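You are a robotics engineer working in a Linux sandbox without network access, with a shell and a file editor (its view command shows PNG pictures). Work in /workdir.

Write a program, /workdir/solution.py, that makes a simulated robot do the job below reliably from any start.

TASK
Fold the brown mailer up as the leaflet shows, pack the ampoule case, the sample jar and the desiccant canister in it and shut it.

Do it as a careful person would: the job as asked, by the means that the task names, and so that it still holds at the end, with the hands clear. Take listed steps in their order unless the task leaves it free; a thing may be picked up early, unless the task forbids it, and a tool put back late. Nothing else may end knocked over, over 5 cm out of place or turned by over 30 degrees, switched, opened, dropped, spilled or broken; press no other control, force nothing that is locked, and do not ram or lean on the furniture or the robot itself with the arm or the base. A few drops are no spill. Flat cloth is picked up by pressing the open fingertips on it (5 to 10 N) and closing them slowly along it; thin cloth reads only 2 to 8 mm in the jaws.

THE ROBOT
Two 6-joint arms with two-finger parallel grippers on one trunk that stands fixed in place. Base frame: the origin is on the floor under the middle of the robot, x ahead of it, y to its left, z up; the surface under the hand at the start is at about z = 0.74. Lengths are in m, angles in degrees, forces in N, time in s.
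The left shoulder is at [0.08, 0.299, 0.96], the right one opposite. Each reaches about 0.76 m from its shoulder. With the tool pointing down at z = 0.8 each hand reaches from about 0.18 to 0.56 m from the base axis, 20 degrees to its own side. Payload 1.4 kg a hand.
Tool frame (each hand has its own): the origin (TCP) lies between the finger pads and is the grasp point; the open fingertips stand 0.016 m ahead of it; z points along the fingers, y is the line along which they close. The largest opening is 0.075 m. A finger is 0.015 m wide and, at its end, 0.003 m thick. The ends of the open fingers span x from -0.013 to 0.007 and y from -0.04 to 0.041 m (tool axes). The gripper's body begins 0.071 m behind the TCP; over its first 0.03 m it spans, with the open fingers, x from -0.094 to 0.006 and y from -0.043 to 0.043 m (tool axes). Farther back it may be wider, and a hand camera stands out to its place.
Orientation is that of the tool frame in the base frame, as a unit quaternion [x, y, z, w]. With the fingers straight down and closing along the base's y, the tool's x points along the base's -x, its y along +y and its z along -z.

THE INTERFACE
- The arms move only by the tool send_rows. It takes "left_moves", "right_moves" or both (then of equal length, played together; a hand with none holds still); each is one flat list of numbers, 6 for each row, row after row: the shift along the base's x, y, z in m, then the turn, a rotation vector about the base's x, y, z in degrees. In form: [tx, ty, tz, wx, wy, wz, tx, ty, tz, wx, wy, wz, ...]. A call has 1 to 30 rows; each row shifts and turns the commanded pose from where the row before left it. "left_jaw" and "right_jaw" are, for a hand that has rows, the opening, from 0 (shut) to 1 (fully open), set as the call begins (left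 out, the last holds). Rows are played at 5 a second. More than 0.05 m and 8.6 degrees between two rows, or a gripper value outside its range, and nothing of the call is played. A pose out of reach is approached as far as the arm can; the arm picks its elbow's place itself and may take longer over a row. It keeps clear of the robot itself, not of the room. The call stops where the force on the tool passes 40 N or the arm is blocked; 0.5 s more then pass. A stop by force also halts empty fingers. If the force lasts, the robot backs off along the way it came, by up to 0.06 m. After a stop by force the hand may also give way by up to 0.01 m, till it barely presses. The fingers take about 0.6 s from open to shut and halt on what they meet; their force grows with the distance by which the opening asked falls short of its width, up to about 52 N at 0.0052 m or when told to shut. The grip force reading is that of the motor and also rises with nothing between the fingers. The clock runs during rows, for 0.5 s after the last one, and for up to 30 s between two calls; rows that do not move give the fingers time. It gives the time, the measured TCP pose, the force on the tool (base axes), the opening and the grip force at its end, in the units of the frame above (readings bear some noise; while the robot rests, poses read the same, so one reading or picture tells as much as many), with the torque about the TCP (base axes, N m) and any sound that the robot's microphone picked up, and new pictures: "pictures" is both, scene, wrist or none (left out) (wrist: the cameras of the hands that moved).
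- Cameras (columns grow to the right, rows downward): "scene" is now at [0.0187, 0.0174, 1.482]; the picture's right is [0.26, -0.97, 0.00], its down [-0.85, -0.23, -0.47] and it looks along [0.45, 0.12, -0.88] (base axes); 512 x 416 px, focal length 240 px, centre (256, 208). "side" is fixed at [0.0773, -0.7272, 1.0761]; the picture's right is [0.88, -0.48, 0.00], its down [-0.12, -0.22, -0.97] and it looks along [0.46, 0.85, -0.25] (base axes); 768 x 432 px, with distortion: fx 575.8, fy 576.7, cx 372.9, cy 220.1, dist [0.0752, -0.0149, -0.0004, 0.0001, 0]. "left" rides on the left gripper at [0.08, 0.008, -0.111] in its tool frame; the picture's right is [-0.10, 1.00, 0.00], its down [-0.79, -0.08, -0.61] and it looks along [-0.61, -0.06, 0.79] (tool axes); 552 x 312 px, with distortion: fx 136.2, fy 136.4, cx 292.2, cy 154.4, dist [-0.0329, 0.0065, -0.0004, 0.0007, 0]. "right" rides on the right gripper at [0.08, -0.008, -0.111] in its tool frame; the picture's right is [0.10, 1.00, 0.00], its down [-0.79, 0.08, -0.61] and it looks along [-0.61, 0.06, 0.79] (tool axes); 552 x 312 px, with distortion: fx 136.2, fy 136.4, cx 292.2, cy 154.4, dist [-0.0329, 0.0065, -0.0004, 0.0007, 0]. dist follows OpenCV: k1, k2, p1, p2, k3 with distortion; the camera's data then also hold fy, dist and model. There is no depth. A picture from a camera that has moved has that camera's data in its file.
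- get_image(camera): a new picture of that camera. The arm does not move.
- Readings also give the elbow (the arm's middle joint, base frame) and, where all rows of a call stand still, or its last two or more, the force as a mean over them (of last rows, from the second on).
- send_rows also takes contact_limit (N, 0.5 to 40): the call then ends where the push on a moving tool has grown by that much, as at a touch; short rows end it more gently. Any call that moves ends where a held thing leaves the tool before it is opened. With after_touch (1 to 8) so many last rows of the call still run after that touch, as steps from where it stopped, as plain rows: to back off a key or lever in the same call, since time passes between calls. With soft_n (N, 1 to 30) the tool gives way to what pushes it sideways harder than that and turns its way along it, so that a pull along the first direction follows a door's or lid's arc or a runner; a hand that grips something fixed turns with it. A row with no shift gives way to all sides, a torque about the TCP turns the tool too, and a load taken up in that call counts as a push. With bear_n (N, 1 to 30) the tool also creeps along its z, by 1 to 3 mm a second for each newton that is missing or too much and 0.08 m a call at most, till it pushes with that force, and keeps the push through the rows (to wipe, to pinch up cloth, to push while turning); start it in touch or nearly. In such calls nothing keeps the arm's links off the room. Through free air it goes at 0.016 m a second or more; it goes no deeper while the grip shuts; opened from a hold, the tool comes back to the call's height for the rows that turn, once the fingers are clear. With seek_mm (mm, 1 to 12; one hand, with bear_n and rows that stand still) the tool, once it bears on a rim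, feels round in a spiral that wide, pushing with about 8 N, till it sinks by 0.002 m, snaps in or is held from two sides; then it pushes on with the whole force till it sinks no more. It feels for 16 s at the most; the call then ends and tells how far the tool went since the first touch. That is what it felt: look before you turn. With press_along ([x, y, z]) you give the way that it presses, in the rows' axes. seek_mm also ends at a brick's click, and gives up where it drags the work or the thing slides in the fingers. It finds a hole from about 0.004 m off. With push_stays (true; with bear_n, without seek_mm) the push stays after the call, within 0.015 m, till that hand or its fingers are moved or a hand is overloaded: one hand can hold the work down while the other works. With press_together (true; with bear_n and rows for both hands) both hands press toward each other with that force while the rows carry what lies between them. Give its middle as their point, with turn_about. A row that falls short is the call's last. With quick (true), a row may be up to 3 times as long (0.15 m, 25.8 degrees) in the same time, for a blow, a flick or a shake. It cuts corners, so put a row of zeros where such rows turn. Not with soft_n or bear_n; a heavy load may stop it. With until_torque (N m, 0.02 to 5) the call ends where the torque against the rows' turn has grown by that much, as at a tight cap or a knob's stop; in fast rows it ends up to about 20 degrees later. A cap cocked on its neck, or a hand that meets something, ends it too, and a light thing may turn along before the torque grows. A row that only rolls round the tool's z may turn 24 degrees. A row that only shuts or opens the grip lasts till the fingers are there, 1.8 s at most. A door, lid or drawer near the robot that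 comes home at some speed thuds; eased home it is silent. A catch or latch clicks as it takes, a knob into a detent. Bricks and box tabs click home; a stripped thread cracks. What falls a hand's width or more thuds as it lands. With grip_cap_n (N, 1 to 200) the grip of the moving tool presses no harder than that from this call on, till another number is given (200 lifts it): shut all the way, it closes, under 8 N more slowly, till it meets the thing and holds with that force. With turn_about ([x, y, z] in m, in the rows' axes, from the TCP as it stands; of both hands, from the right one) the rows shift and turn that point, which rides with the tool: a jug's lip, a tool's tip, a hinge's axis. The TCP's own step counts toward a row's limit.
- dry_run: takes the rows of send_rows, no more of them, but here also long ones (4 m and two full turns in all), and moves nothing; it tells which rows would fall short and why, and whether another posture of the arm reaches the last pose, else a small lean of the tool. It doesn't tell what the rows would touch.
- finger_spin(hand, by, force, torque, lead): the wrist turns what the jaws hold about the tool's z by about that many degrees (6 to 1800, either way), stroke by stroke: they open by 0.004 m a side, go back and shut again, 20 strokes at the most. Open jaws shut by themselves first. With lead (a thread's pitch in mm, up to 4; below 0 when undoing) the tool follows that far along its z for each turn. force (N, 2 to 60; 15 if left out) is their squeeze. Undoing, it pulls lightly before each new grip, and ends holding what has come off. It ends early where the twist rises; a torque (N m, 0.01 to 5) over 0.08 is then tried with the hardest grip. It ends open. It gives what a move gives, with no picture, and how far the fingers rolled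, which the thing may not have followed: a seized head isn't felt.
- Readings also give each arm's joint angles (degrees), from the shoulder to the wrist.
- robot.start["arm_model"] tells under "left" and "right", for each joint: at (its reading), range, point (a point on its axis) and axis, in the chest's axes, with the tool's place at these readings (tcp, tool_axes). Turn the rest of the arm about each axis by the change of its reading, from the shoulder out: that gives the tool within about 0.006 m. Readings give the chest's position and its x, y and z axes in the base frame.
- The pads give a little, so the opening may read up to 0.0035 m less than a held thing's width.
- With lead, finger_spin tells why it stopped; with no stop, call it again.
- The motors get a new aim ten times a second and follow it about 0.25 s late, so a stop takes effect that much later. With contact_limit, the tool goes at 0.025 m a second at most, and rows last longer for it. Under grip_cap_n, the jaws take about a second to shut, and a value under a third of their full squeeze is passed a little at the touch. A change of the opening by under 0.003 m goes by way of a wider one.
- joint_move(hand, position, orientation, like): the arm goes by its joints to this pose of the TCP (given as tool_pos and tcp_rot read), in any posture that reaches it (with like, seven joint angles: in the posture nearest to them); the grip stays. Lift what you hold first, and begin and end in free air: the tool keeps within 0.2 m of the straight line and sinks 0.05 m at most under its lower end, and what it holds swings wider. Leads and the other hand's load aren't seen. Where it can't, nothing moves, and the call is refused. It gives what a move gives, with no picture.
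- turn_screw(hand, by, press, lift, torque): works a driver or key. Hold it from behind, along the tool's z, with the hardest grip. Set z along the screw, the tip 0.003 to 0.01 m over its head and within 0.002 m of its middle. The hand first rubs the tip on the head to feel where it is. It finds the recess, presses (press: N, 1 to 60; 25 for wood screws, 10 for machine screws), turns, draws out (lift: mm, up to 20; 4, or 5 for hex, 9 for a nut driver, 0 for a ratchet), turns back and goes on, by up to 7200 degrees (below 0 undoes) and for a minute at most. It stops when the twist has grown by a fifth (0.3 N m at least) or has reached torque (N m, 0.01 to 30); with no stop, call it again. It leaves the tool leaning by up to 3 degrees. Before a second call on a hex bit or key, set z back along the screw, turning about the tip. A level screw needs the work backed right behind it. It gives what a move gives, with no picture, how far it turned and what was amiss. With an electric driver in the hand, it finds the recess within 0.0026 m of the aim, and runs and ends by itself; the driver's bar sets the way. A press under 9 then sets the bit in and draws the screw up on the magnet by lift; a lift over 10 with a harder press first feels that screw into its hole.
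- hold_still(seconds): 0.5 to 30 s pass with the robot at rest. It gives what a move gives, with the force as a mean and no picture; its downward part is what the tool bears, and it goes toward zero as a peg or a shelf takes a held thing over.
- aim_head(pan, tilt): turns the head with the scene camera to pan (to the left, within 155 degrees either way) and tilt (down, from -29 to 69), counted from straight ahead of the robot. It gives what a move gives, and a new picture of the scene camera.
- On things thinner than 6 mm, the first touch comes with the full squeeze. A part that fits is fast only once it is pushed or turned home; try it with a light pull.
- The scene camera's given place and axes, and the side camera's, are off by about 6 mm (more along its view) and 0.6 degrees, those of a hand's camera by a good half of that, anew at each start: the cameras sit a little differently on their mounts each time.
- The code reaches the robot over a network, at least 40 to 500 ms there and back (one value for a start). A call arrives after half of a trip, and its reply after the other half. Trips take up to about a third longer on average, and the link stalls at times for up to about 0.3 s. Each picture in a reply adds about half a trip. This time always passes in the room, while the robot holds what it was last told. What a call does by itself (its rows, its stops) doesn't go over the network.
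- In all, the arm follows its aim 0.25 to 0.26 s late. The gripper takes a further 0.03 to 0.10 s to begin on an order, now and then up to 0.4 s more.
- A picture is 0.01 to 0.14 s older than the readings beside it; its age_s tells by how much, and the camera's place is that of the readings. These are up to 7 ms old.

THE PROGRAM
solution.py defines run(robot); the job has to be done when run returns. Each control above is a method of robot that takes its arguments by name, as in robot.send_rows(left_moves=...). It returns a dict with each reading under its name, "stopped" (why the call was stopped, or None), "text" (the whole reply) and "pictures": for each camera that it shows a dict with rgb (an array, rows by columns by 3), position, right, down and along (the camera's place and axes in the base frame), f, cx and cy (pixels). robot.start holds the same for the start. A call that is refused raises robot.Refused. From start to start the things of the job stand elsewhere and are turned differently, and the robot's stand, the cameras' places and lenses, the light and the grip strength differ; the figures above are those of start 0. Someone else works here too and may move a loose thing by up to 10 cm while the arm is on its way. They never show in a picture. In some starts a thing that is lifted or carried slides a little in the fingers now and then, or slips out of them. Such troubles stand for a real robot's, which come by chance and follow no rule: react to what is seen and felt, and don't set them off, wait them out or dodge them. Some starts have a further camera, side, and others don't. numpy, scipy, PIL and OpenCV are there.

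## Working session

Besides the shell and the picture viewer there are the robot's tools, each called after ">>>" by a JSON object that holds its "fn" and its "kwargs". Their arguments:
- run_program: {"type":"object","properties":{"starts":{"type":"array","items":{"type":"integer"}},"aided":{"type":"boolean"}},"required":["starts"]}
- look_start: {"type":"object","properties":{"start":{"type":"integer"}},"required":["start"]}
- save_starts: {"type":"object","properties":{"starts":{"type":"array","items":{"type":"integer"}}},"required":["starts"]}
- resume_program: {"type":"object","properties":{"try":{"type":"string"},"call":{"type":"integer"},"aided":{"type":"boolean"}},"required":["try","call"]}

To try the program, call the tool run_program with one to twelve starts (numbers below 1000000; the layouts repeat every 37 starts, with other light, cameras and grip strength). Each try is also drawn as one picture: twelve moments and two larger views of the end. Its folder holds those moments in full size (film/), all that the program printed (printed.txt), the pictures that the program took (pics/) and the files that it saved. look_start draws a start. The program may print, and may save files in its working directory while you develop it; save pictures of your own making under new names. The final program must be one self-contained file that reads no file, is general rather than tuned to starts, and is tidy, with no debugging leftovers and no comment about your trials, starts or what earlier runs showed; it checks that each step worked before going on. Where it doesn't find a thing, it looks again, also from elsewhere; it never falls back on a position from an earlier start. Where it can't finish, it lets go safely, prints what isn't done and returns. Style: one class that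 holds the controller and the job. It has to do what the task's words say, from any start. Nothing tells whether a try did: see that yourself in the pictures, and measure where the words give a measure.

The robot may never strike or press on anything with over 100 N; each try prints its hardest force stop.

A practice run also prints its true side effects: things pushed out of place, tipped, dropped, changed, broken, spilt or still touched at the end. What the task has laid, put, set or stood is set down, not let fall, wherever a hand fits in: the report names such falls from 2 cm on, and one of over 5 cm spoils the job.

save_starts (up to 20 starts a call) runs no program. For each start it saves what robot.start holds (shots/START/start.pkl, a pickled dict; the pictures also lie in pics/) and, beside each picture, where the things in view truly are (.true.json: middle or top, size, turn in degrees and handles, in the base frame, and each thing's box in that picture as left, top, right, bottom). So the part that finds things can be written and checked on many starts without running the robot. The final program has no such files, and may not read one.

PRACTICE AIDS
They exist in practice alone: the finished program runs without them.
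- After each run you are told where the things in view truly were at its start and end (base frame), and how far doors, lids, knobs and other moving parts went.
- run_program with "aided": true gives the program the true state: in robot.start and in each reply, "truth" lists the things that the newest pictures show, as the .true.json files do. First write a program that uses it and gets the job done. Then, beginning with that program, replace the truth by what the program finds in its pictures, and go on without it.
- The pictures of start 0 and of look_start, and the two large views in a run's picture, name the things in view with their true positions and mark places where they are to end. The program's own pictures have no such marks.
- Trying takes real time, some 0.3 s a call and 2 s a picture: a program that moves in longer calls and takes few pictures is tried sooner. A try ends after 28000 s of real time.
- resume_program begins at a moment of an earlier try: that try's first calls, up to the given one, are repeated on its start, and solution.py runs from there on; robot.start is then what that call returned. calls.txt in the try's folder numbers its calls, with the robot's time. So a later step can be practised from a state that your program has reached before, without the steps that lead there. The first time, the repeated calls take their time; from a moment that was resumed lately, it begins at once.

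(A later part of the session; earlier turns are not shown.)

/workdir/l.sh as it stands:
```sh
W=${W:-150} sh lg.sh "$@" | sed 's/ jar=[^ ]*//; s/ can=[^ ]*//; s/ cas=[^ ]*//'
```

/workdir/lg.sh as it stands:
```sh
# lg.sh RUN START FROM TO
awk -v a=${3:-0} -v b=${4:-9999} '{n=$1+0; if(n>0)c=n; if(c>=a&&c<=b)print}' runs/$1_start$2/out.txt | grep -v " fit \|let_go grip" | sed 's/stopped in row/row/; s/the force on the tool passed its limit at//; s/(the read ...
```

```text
truly, at the end (base frame, m): brown mailer middle [0.444, 0.058, 0.741], turned -91.0 degrees; ampoule case middle [0.445, 0.02, 0.752], turned 179.0 degrees; brown mailer inside top [0.448, 0.058, 0.743], turned -91.0 degrees; sample jar middle [0.463, 0.096, 0.755], turned -11.0 degrees; desiccant canister middle [0.427, 0.067, 0.751], turned -67.0 degrees; brown mailer left wall top middle [0.445, 0.148, 0.799], turned to 93.0 degrees (shut 90.0, open 0.0); brown mailer left front ear middle [0.415, 0.149, 0.769], turned to 89.5 degrees (shut 90.0, open 0.0); brown mailer left outer wall middle [0.445, 0.152, 0.771], turned to 89.5 degrees (shut 90.0, open 0.0); brown mailer left inner wall middle [0.445, 0.145, 0.771], turned to 86.3 degrees (shut 90.0, open 0.0); brown mailer left lid wing middle [0.452, 0.137, 0.776], turned to 98.5 degrees (shut 90.0, open 0.0); brown mailer left back ear middle [0.478, 0.148, 0.771], turned to 89.6 degrees (shut 90.0, open 0.0); hose plug middle [0.39, -0.455, 0.747], turned -180.0 degrees; brown mailer lid middle [0.451, 0.058, 0.797], turned to 97.2 degrees (shut 90.0, open 0.0); hose plug middle [0.345, -0.495, 0.747], turned -180.0 degrees; brown mailer front wall middle [0.39, 0.059, 0.77], turned to 89.9 degrees (shut 90.0, open 0.0); brown mailer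 tuck flap middle [0.396, 0.059, 0.769], turned to 81.6 degrees (shut 90.0, open 0.0)
truly, parts that move: brown mailer tuck flap turns from 90 (shut) to 0 (open) degrees: -0 at the start, -5.4 to 116.5 on the way, 81.6 at the end; brown mailer left lid wing turns from 90 (shut) to 0 (open) degrees: 0 at the start, 0 to 172 on the way, 98.5 at the end; brown mailer right lid wing turns from 90 (shut) to 0 (open) degrees: 0 at the start, 0 to 172 on the way, 98.5 at the end; brown mailer lid turns from 90 (shut) to 0 (open) degrees: -0 at the start, -84.6 to 97.3 on the way, 97.2 at the end; brown mailer left back ear turns from 90 (shut) to 0 (open) degrees: 0 at the start, -70.7 to 161.4 on the way, 89.6 at the end; brown mailer right back ear turns from 90 (shut) to 0 (open) degrees: 0 at the start, -70.7 to 164.5 on the way, 89.4 at the end; brown mailer left inner wall turns from 90 (shut) to 0 (open) degrees: 0 at the start, -0.2 to 110.8 on the way, 86.3 at the end; brown mailer left wall top turns from 90 (shut) to 0 (open) degrees: 0 at the start, -0.2 to 99.4 on the way, 93 at the end
The mailer is folded, packed and shut.

start 164: the program ran to its end; ended at 1017 s after 416 calls; force stops 1, the hardest at 40 N; side effects: none; picture: runs/087_start164/film.png
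truly, at the start (base frame, m): brown mailer middle [0.558, 0.219, 0.741], turned 33.0 degrees; ampoule case middle [0.374, -0.132, 0.749], turned -56.0 degrees; brown mailer inside top [0.556, 0.223, 0.743], turned 33.0 degrees; sample jar middle [0.386, 0.519, 0.752], turned -30.0 degrees; desiccant canister middle [0.637, 0.405, 0.748], turned 83.0 degrees; brown mailer left inner wall middle [0.402, 0.117, 0.741], turned to 0.0 degrees (shut 90.0, open 0.0); brown mailer left lid wing middle [0.381, 0.3, 0.741], turned to 0.0 degrees (shut 90.0, open 0.0); brown mailer left wall top middle [0.429, 0.134, 0.741], turned to 0.0 degrees (shut 90.0, open 0.0); brown mailer left outer wall middle [0.456, 0.152, 0.741], turned to -0.0 degrees (shut 90.0, open 0.0); brown mailer left back ear middle [0.418, 0.225, 0.741], turned to 0.0 degrees (shut 90.0, open 0.0); brown mailer left front ear middle [0.508, 0.089, 0.741], turned to -0.0 degrees (shut 90.0, open 0.0); brown mailer tuck flap middle [0.424, 0.422, 0.741], turned to -0.0 degrees (shut 90.0, open 0.0); brown mailer lid middle [0.467, 0.357, 0.741], turned to -0.0 degrees (shut 90.0, open 0.0); brown mailer back wall middle [0.512, 0.289, 0.741], turned to -0.0 degrees (shut 90.0, open 0.0); brown mailer right lid wing middle [0.553, 0.414, 0.741], turned to 0.0 degrees (shut 90.0, open 0.0); brown mailer front wall middle [0.603, 0.15, 0.741], turned to 0.0 degrees (shut 90.0, open 0.0)
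truly, at the end (base frame, m): brown mailer middle [0.437, 0.055, 0.741], turned -92.0 degrees; ampoule case middle [0.434, 0.017, 0.752], turned 179.0 degrees; brown mailer inside top [0.441, 0.054, 0.743], turned -92.0 degrees; sample jar middle [0.453, 0.089, 0.755], turned -124.0 degrees; desiccant canister middle [0.417, 0.064, 0.751], turned 102.0 degrees; brown mailer left wall top middle [0.44, 0.145, 0.799], turned to 93.1 degrees (shut 90.0, open 0.0); brown mailer left front ear middle [0.409, 0.145, 0.769], turned to 90.0 degrees (shut 90.0, open 0.0); brown mailer left outer wall middle [0.44, 0.148, 0.771], turned to 89.6 degrees (shut 90.0, open 0.0); brown mailer left inner wall middle [0.439, 0.141, 0.771], turned to 86.1 degrees (shut 90.0, open 0.0); brown mailer left lid wing middle [0.446, 0.133, 0.776], turned to 98.3 degrees (shut 90.0, open 0.0); hose plug middle [0.445, -0.395, 0.747], turned -180.0 degrees; brown mailer left back ear middle [0.472, 0.144, 0.771], turned to 89.9 degrees (shut 90.0, open 0.0); hose plug middle [0.4, -0.44, 0.747], turned -180.0 degrees; hose plug middle [0.49, -0.355, 0.747], turned -180.0 degrees; hose plug middle [0.355, -0.475, 0.747], turned -180.0 degrees; brown mailer lid middle [0.443, 0.054, 0.797], turned to 97.2 degrees (shut 90.0, open 0.0)
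truly, parts that move: brown mailer left inner wall turns from 90 (shut) to 0 (open) degrees: 0 at the start, -0.3 to 106.6 on the way, 86.1 at the end; brown mailer left lid wing turns from 90 (shut) to 0 (open) degrees: 0 at the start, 0 to 172 on the way, 98.3 at the end; brown mailer left wall top turns from 90 (shut) to 0 (open) degrees: 0 at the start, -0.2 to 99.4 on the way, 93.1 at the end; brown mailer left outer wall turns from 90 (shut) to 0 (open) degrees: -0 at the start, -0.1 to 90.5 on the way, 89.6 at the end; brown mailer left back ear turns from 90 (shut) to 0 (open) degrees: 0 at the start, -74.2 to 160.8 on the way, 89.9 at the end; brown mailer left front ear turns from 90 (shut) to 0 (open) degrees: -0 at the start, -75.5 to 167.6 on the way, 90 at the end; brown mailer tuck flap turns from 90 (shut) to 0 (open) degrees: -0 at the start, -7.6 to 116.4 on the way, 81.7 at the end; brown mailer lid turns from 90 (shut) to 0 (open) degrees: -0 at the start, -83.6 to 97.3 on the way, 97.2 at the end
Setback with laying out the blank: stopped in row 14 (left hand): the force on the tool passed its limit at 40 N (the readings are from after the stop); the commanded pose is now the measured one
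Setback with the front wall: stopped in row 5 (right hand): the arm was blocked; the commanded pose is now the measured one
The mailer is folded, packed and shut.
```

```bash
cd /workdir
for s in 149 153; do n=$(grep -n -m1 "^-- the right wing" runs/087_start$s/out.txt | cut -d: -f1); tail -n +$n runs/087_start$s/out.txt | grep -v "let_go grip" | sed 's/ jar=[^ ]*//; s/ can=[^ ]*//; s/ cas=[^ ]*//' | cut -c1-150 | head -58; echo; done
```

```text
-- the right wing call 327 t=747 cpu=21
329 press_rim/press L -90,-12,62 e-3,-2,-2 F0,0,-4 
330 press_rim/press L -86,-12,59 e1,-2,-5 F-1,0,-2 Linn=96 Lrim=83 M=450,57,-91/0
331 press_rim/press L -89,-35,17 e-3,-25,-47 F-3,-3,-9 Linn=86 Lrim=94 Lwin=129 M=435,88,-98/0
!! Setback with the right wing: the left hand slipped off what it should press
332 let_go R 171,-3,128 e0,-1,0 F0,0,0 
335 let_go L -86,-34,16 e3,1,-1 F-1,0,1 Lrim=93 Lwin=127 M=436,88,-99/0
337 let_go/release L -87,-38,61 e1,-3,-1 F-1,0,1 Lwin=99 lid=-47 M=437,86,-99/0
338 SEARCH 445,85,-96
338 SEE 428,86,-99 err -9,0,0 Lwin=97(99) Rwin=58(55) lid=-47 s l r 0.8s 
-- turning the mailer call 338 t=769 cpu=22
341 carry L 35,-55,39 e0,0,1 F0,0,-1 g30 
342 carry/pinch grip 2.3/60N
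343 carry L 72,-50,38 e-2,0,1 F0,0,0 g2 M=432,58,-90/0
344 carry grip 29.8/0N
346 SEE 422,58,-90 err -10,0,0 s l r 0.4s 
-- the right wing call 346 t=790 cpu=22
348 press_rim/press L -90,-12,61 e-2,-2,-3 F0,0,-3 
349 press_rim/press L -88,-15,59 e0,-5,-4 F3,-1,-27 Lrim=94
350 pinch_wing/fly R 153,101,105 e0,1,1 F0,0,0 g48 M=432,57,-90/0
351 pinch_wing R 116,99,104 e0,-1,0 F0,0,0 g48 
352 pinch_wing R 99,97,107 e-3,-1,0 F-1,0,0 g48 Rwin=78
353 pinch_wing R 85,94,108 e-3,-3,0 F-2,0,0 g48 lid=-45 Rwin=105
354 pinch_wing R 74,97,106 e-4,-4,0 F-2,0,-1 g48 Rwin=125
355 pinch_wing R 62,96,108 e-7,-5,3 F-2,0,0 g36 lid=-50 Rwin=136
356 pinch_wing R 61,100,105 e-2,-2,1 F-3,1,0 g23 lid=-48 Rwin=153
357 pinch_wing grip 12.5/15N lid=-45 Rwin=172 M=433,57,-90/0
358 pinch_wing R 75,85,118 e0,0,-3 F0,0,0 g75 lid=-46 Rwin=99
359 pinch_wing R 151,83,117 e1,-2,-4 F0,0,-1 g75 
360 pinch_wing/release L -89,-12,96 e-1,-2,2 F1,0,-3 Lrim=93
361 SEE 423,57,-89 err -10,0,1 Lwin=97(99) Rwin=104(99) lid=-46 s l r 0.5s 
== stage 8 call 361 t=823
-- TEST push out
361 find jar s0.84 l0.73 r0.39 449,84,26 err -6,1
363 draw_along/press L -28,23,29 e-2,-1,2 F0,0,-5 
364 draw_along/press L -61,29,30 e3,5,3 F-3,-1,-4 Lwin=81 lid=-47 M=435,70,-89/0
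365 draw_along/release L -63,22,99 e1,-2,2 F0,0,0 Lwin=80
366 SEARCH 440,75,-89
366 SEE 426,70,-89 err -9,0,0 s l r 0.6s 
366 find case s0.88 l0.30 r-0.24 437,22,3 err -6,3,0
368 draw_along/press R 45,14,22 e-2,4,0 F0,-1,-5 lid=-66 Rwin=101
369 draw_along/press R 63,16,23 e-3,6,0 F2,-1,-4 Rwin=82
370 draw_along/release R 65,9,91 e-1,-1,-2 F0,0,1 lid=-52 Rwin=80 M=436,69,-89/0
371 SEE 427,69,-89 err -9,0,0 s l r 0.4s 
371 find case s0.76 l0.28 r-0.30 440,4,3 err -3,3,0
-- the place of the ampoule case call 371 t=849 cpu=25
373 draw_along/press R 65,12,23 e0,1,0 F0,0,-5 lid=-66 Rwin=75
374 draw_along/press R 38,13,22 e-2,1,-1 F-2,1,-6 lid=-67 Rwin=104
375 draw_along/release R 43,12,94 e3,0,1 F0,0,0 lid=-52 Rwin=99
376 SEE 427,69,-89 err -9,0,0 s l r 0.4s 
376 find case s0.82 l0.32 r0.05 439,27,6 err -5,1,4
376 find canister s0.82 l0.88 r1.03 417,71,76 err -7,6
376 find jar s0.79 l0.49 r0.36 455,114,28 err -5,0
-- shutting the lid call 376 t=862 cpu=27
378 press_rim/press L -91,-12,61 e-3,-2,-3 F1,0,-4 
379 press_rim/press L -89,-11,61 e-3,-1,-3 F0,0,-3
380 press_rim/press L -88,-14,60 e-2,-4,-4 F3,-1,-27 Lrim=94
381 lower_lid/fly R 103,171,115 e0,1,1 F0,0,0

-- the right wing call 319 t=781 cpu=23
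321 press_rim/press L -87,-13,63 e1,-3,0 F-1,0,-2 
322 press_rim/press L -83,-33,20 e5,-23,-43 F-5,-3,-7 Linn=84 Lrim=95 Lwin=119 M=420,88,-101/0
!! Setback with the right wing: the left hand slipped off what it should press
323 let_go R 178,2,128 e2,-2,0 F0,0,0 Lwin=120 M=420,89,-101/0
326 let_go L -80,-34,20 e3,-1,0 F-1,0,0 Lwin=118 M=420,88,-101/0
328 let_go/release L -81,-37,65 e3,-3,0 F-1,0,2 Lwin=99
329 SEARCH 420,85,-100
329 SEE 413,89,-101 err -7,1,0 Lwin=99(99) Rwin=55(55) lid=-52 s l r 0.8s 
-- turning the mailer call 329 t=801 cpu=24
332 carry L 37,-57,38 e2,-3,1 F-1,0,0 g30 
333 carry/pinch grip 2.3/52N M=418,88,-101/0
334 carry L 76,-34,40 e0,-3,2 F0,0,0 g2 M=427,57,-90/0
335 carry grip 29.5/0N
337 SEE 418,58,-90 err -9,1,0 s l r 0.4s 
-- the right wing call 337 t=823 cpu=24
339 press_rim/press L -89,-15,62 e-1,-5,-2 F0,0,-2
340 press_rim/press L -87,-17,60 e1,-7,-4 F1,-1,-25 Linn=85 Lrim=94
342 pinch_wing R 117,103,100 e0,-1,0 F0,0,0 g48 
343 pinch_wing R 100,100,104 e-3,-2,1 F-1,0,-1 g48 Lbe=91 Lfe=91 lid=-50 Rwin=75 M=427,56,-90/0
344 pinch_wing R 85,97,105 e-3,-5,1 F-2,0,-1 g48 lid=-49 Rwin=105
345 pinch_wing R 74,101,101 e-5,-5,1 F-2,0,-1 g48 lid=-50 Rwin=128
346 pinch_wing R 61,101,106 e-9,-6,5 F-1,0,-1 g36 lid=-54 Rwin=138
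347 pinch_wing R 60,105,104 e-3,-3,3 F-2,0,-1 g24 lid=-53 Rwin=153 M=428,56,-90/0
348 pinch_wing grip 12.5/11N lid=-50 Rwin=172 M=428,56,-89/0
349 pinch_wing R 75,88,115 e0,-2,-3 F0,0,-1 g75 lid=-51 Rwin=99
350 pinch_wing R 149,89,116 e-1,-1,-1 F1,0,-3 g75 
351 pinch_wing/release L -85,-11,97 e3,-1,3 F-1,0,-1 Lbe=90 Lfe=90
352 SEE 420,57,-89 err -8,1,0 Lwin=100(99) Rwin=104(99) lid=-51 s l r 0.5s 
== stage 8 call 352 t=857
-- TEST push out
352 find jar s0.82 l0.72 r0.38 448,92,41 err -2,2
354 draw_along/press L -34,21,31 e0,-3,4 F0,0,-6 
355 draw_along/press L -63,25,32 e1,1,4 F-2,-1,-4 Lwin=77 M=430,66,-89/0
356 draw_along/release L -61,22,100 e3,-2,2 F0,0,0 Lwin=79
357 SEE 422,67,-88 err -8,1,1 s l r 0.4s 
357 find case s0.51 l0.68 r-0.17 433,12,0 err -9,-8,-7
359 draw_along/press R 53,9,22 e-2,-1,-1 F1,-1,-4 back=89 lid=-74 Rwin=97
360 draw_along/press R 64,11,23 e-2,1,0 F2,-1,-4 Rwin=88
361 draw_along/release R 65,6,94 e-1,-3,1 F1,0,1 lid=-55 Rwin=87 M=433,64,-87/0
362 SEE 425,65,-87 err -8,1,0 s l r 0.4s 
362 find case s0.50 l0.64 r-0.36 440,0,0 err -7,-8,-10
-- the place of the ampoule case call 362 t=883 cpu=27
364 draw_along/press R 67,11,22 e0,-1,-1 F0,-1,-4 back=88 lid=-73 M=433,64,-86/0
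365 draw_along/press R 40,6,22 e0,-6,-1 F-2,0,-4 Linn=86 lid=-63 Rwin=106
366 draw_along/release R 42,11,92 e2,-1,-1 F0,0,1 lid=-55 Rwin=99
367 SEE 426,66,-86 err -7,2,0 s l r 0.4s 
367 find case s0.66 l0.74 r0.71 431,22,12 err -11,-7,2
367 find canister s0.55 l0.96 r0.94 415,61,-74 err -4,-1
367 find jar s0.81 l0.26 r0.40 453,118,42 err -2,3
-- shutting the lid call 367 t=896 cpu=28
369 press_rim/press L -88,-16,62 e0,-6,-2 F-1,0,-2 
370 press_rim/press L -88,-17,60 e0,-7,-4 F2,-1,-26 Lbe=91 Lfe=91
371 lower_lid/fly R 103,172,105 e0,-1,0 F1,-1,-1 M=433,63,-86/0
372 lower_lid R 55,171,106 e-3,-2,1 F1,0,0 
374 lower_lid R 44,4,151 e-14,75,81 F-2,-7,-13 back=89 Lbe=90 Lfe=90 Linn=84 Lrim=96 Lwin=77 lid=30 Rwin=98 tuck=23 M=424,59,-93/0
375 lower_lid R 109,-1,182 e1,-2,-1 F0,0,0 Linn=86 Lrim=94 Lwin=79 lid=6 tuck=10 M=406,52,-103/0
377 SEARCH 410,55,-103
```

```bash
cd /workdir; W=130 sh l.sh 087 153 377 430 | grep -v "let_go [LR]" | head -40; echo; W=130 sh l.sh 087 149 382 420 | grep -v "let_go [LR]"| head -24
```

```text
377 SEARCH 410,55,-103
377 SEE 399,54,-103 err -7,2,0 lid=12(6) tuck=-10(10) s l r 0.7s 
-- shutting the lid call 377 t=925 cpu=29
379 lower_lid R 57,67,183 e-1,-1,0 F3,-1,0 
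380 lower_lid R 27,-10,153 e-31,59,78 F-6,-6,-15 Linn=84 Lrim=96 Lwin=74 lid=29 tuck=22 M=391,51,-112/0
381 lower_lid R 107,5,185 e-1,-2,0 F3,-1,1 back=90 Linn=85 Lrim=95 Lwin=79 lid=6 tuck=9 M=378,50,-119/0
382 look_at_lid/stand_by R 192,41,189 e1,-2,-1 F0,0,0
383 SEARCH 380,45,-115
383 SEE 371,51,-119 err -7,1,0 lid=10(6) tuck=-4(9) s l! r 0.7s 
-- shutting the lid call 383 t=946 cpu=30
385 lower_lid R 58,65,183 e0,-2,-2 F4,-1,1 
386 lower_lid R 3,-37,155 e-55,33,83 F-7,-5,-19 Linn=84 Lout=89 Lrim=96 Lwin=74 lid=29 tuck=10 M=343,71,-146/0
387 lower_lid R 105,2,187 e-3,0,3 F4,-1,2 Linn=85 Lout=90 Lrim=95 Lwin=79 lid=6
389 SEARCH 345,75,-146
389 SEE 334,71,-144 err -9,0,2 lid=27(6) tuck=11(10) s l r 0.7s 
-- shutting the lid call 389 t=968 cpu=31
390 fold_tuck/fly R 29,-40,213 e1,-3,0 F0,1,0 g50 Lwin=80
391 fold_tuck R 28,-10,175 e0,-1,-1 F0,0,0 g50 
392 fold_tuck/pinch grip 0.0/40N 
!! Setback with shutting the lid: the fingers did not meet the card
395 let_go/release R 57,-34,201 e2,-2,-2 F-1,1,0
399 look_at_lid/stand_by L -110,-129,192 e1,0,2 F0,0,-1 R 145,224,190 e2,-3,0 F0,1,1 lid=1 tuck=9
399 SEE 336,72,-145 err -7,1,1 lid=3(1) tuck=7(9) s l r 0.5s 
-- shutting the lid call 399 t=988 cpu=32
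400 press_rim/fly L -86,-7,92 e2,3,2 F0,-1,1 Lwin=82 M=343,70,-146/0
401 press_rim/press L -86,-8,63 e2,2,0 F-1,-1,-3
402 press_rim/press L -83,-10,62 e5,0,-2 F2,-1,-25 Lrim=94
403 lower_lid/fly R 104,79,182 e1,0,-3 F-3,0,-1
404 lower_lid R 58,78,184 e0,-1,-2 F-2,0,-1
405 STOP lower_lid row 15 is out of reach
405    right hand out of reach, approached as far as the arm can: row 15 (row 15: the arm would meet the robot's body; short by 0.
406 lower_lid L -77,-10,66 e11,0,2 F2,-1,-27 Linn=86 Lwin=89 M=327,80,-157/0
407 STOP lower_lid row 2 is out of reach
407    right hand out of reach, approached as far as the arm can: row 2 (row 2: the arm would meet the robot's body; short by 0.01
408 lower_lid L -77,-10,66 e11,0,2 F2,-1,-27 back=91 M=327,80,-156/0
409 STOP lower_lid row 2 is out of reach
409    right hand out of reach, approached as far as the arm can: row 2 (row 2: the arm would meet the robot's body; short by 0.01
409 lower_lid R 66,-76,75 e8,-5,7 F1,1,0 
409 lower_lid R 66,-76,75 e8,-5,7 F1,1,0 
409 lower_lid R 66,-76,75 e8,-5,7 F1,1,0 

382 lower_lid R 57,168,115 e-1,-1,0 F0,0,1 
384 lower_lid R 44,9,144 e-14,80,74 F1,-11,-9 back=91 Linn=85 Lrim=95 lid=28 tuck=5 M=423,63,-98/0
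385 lower_lid R 109,0,182 e1,0,-2 F0,0,0 Linn=86 Lrim=94 Lwin=79 lid=6 tuck=1 M=392,59,-115/0
387 SEARCH 400,55,-101
387 SEE 384,59,-114 err -8,0,1 lid=11(6) tuck=-9(1) s l r 0.7s 
-- shutting the lid call 387 t=892 cpu=27
388 lower_lid/fly R 103,67,180 e0,-2,-3 F0,0,0 M=392,58,-115/0
389 lower_lid R 58,68,182 e0,-1,-2 F-1,0,-1 
390 lower_lid R 56,-60,76 e-2,10,2 F2,-3,-1 Lrim=95 Lwin=88 lid=70 Rinn=87 Rwin=98 M=349,75,-143/0
391 lower_lid R 107,5,184 e-1,0,0 F2,-1,1 lid=32
393 SEARCH 335,75,-141
393 SEE 341,74,-143 err -8,-1,0 lid=36(32) tuck=-8(1) s l! r 0.7s 
-- shutting the lid call 393 t=914 cpu=28
394 lower_lid/fly R 106,8,171 e3,-1,-5 F-4,0,-2 M=349,74,-143/0
395 lower_lid R 59,9,173 e1,0,-3 F1,0,1 
396 STOP lower_lid row 10 is out of reach
396    right hand out of reach, approached as far as the arm can: row 10 (row 10: the arm would meet the robot's body; short by 0.
397 lower_lid L -89,-12,63 e18,8,-1 F0,-1,-28 Lrim=94
398 STOP lower_lid row 1 is out of reach
398    right hand out of reach, approached as far as the arm can: row 1 (row 1: the arm would meet the robot's body; short by 0.00
399 lower_lid L -90,-12,63 e18,8,-1 F0,-1,-28
400 STOP lower_lid row 1 is out of reach
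400    right hand out of reach, approached as far as the arm can: row 1 (row 1: the arm would meet the robot's body; short by 0.00
400 lower_lid R 70,-64,68 e12,6,-5 F0,-1,-1 
```

```bash
cd /workdir; grep "PLACES" runs/087_start160/out.txt; n=$(grep -n -m1 "^== stage 7" runs/087_start160/out.txt | cut -d: -f1); tail -n +$((n-1)) runs/087_start160/out.txt | grep -v "let_go" | sed 's/ jar=[^ ]*//; s/ can=[^ ]*//; s/ cas=[^ ]*//' | cut -c1-150 | head -12; ls runs/087_start160/film
```

```text
PLACES [432 -40 164] [446 -35 -90]
340 SEE 464,-36,-89 err -6,9,1 s l r 0.4s 
== stage 7 call 340 t=818
-- creasing the wings call 340 t=818 cpu=23
341 STOP crease_wings/fly stopped in row 13 (left hand): the arm was blocked; the commanded pose is now the measured one
341 crease_wings/fly L -153,85,130 e1,-24,34 F0,0,0 g43 R 154,100,123 e0,-9,27 F0,0,0 g44 
!! Setback with creasing the wings: stopped in row 13 (left hand): the arm was blocked; the commanded pose is now the measured one
350 settle l 0,0,-1 r -1,-1,-2 
353 SEE 464,-37,-89 err -6,8,1 Lwin=1(0) Rwin=0(0) lid=-53 s l r 0.5s 
-- creasing the wings call 353 t=836 cpu=23
354 STOP crease_wings/fly stopped in row 15 (left hand): the arm was blocked; the commanded pose is now the measured one
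354 crease_wings/fly L -155,87,131 e-1,-22,36 F0,0,0 g43 R 154,106,114 e0,-4,20 F0,0,0 g44 
!! Setback with creasing the wings: stopped in row 15 (left hand): the arm was blocked; the commanded pose is now the measured one
00_0s.png
01_40s.png
02_87s.png
03_160s.png
04_245s.png
05_375s.png
06_490s.png
07_597s.png
08_684s.png
09_813s.png
10_853s.png
11_890s.png
```

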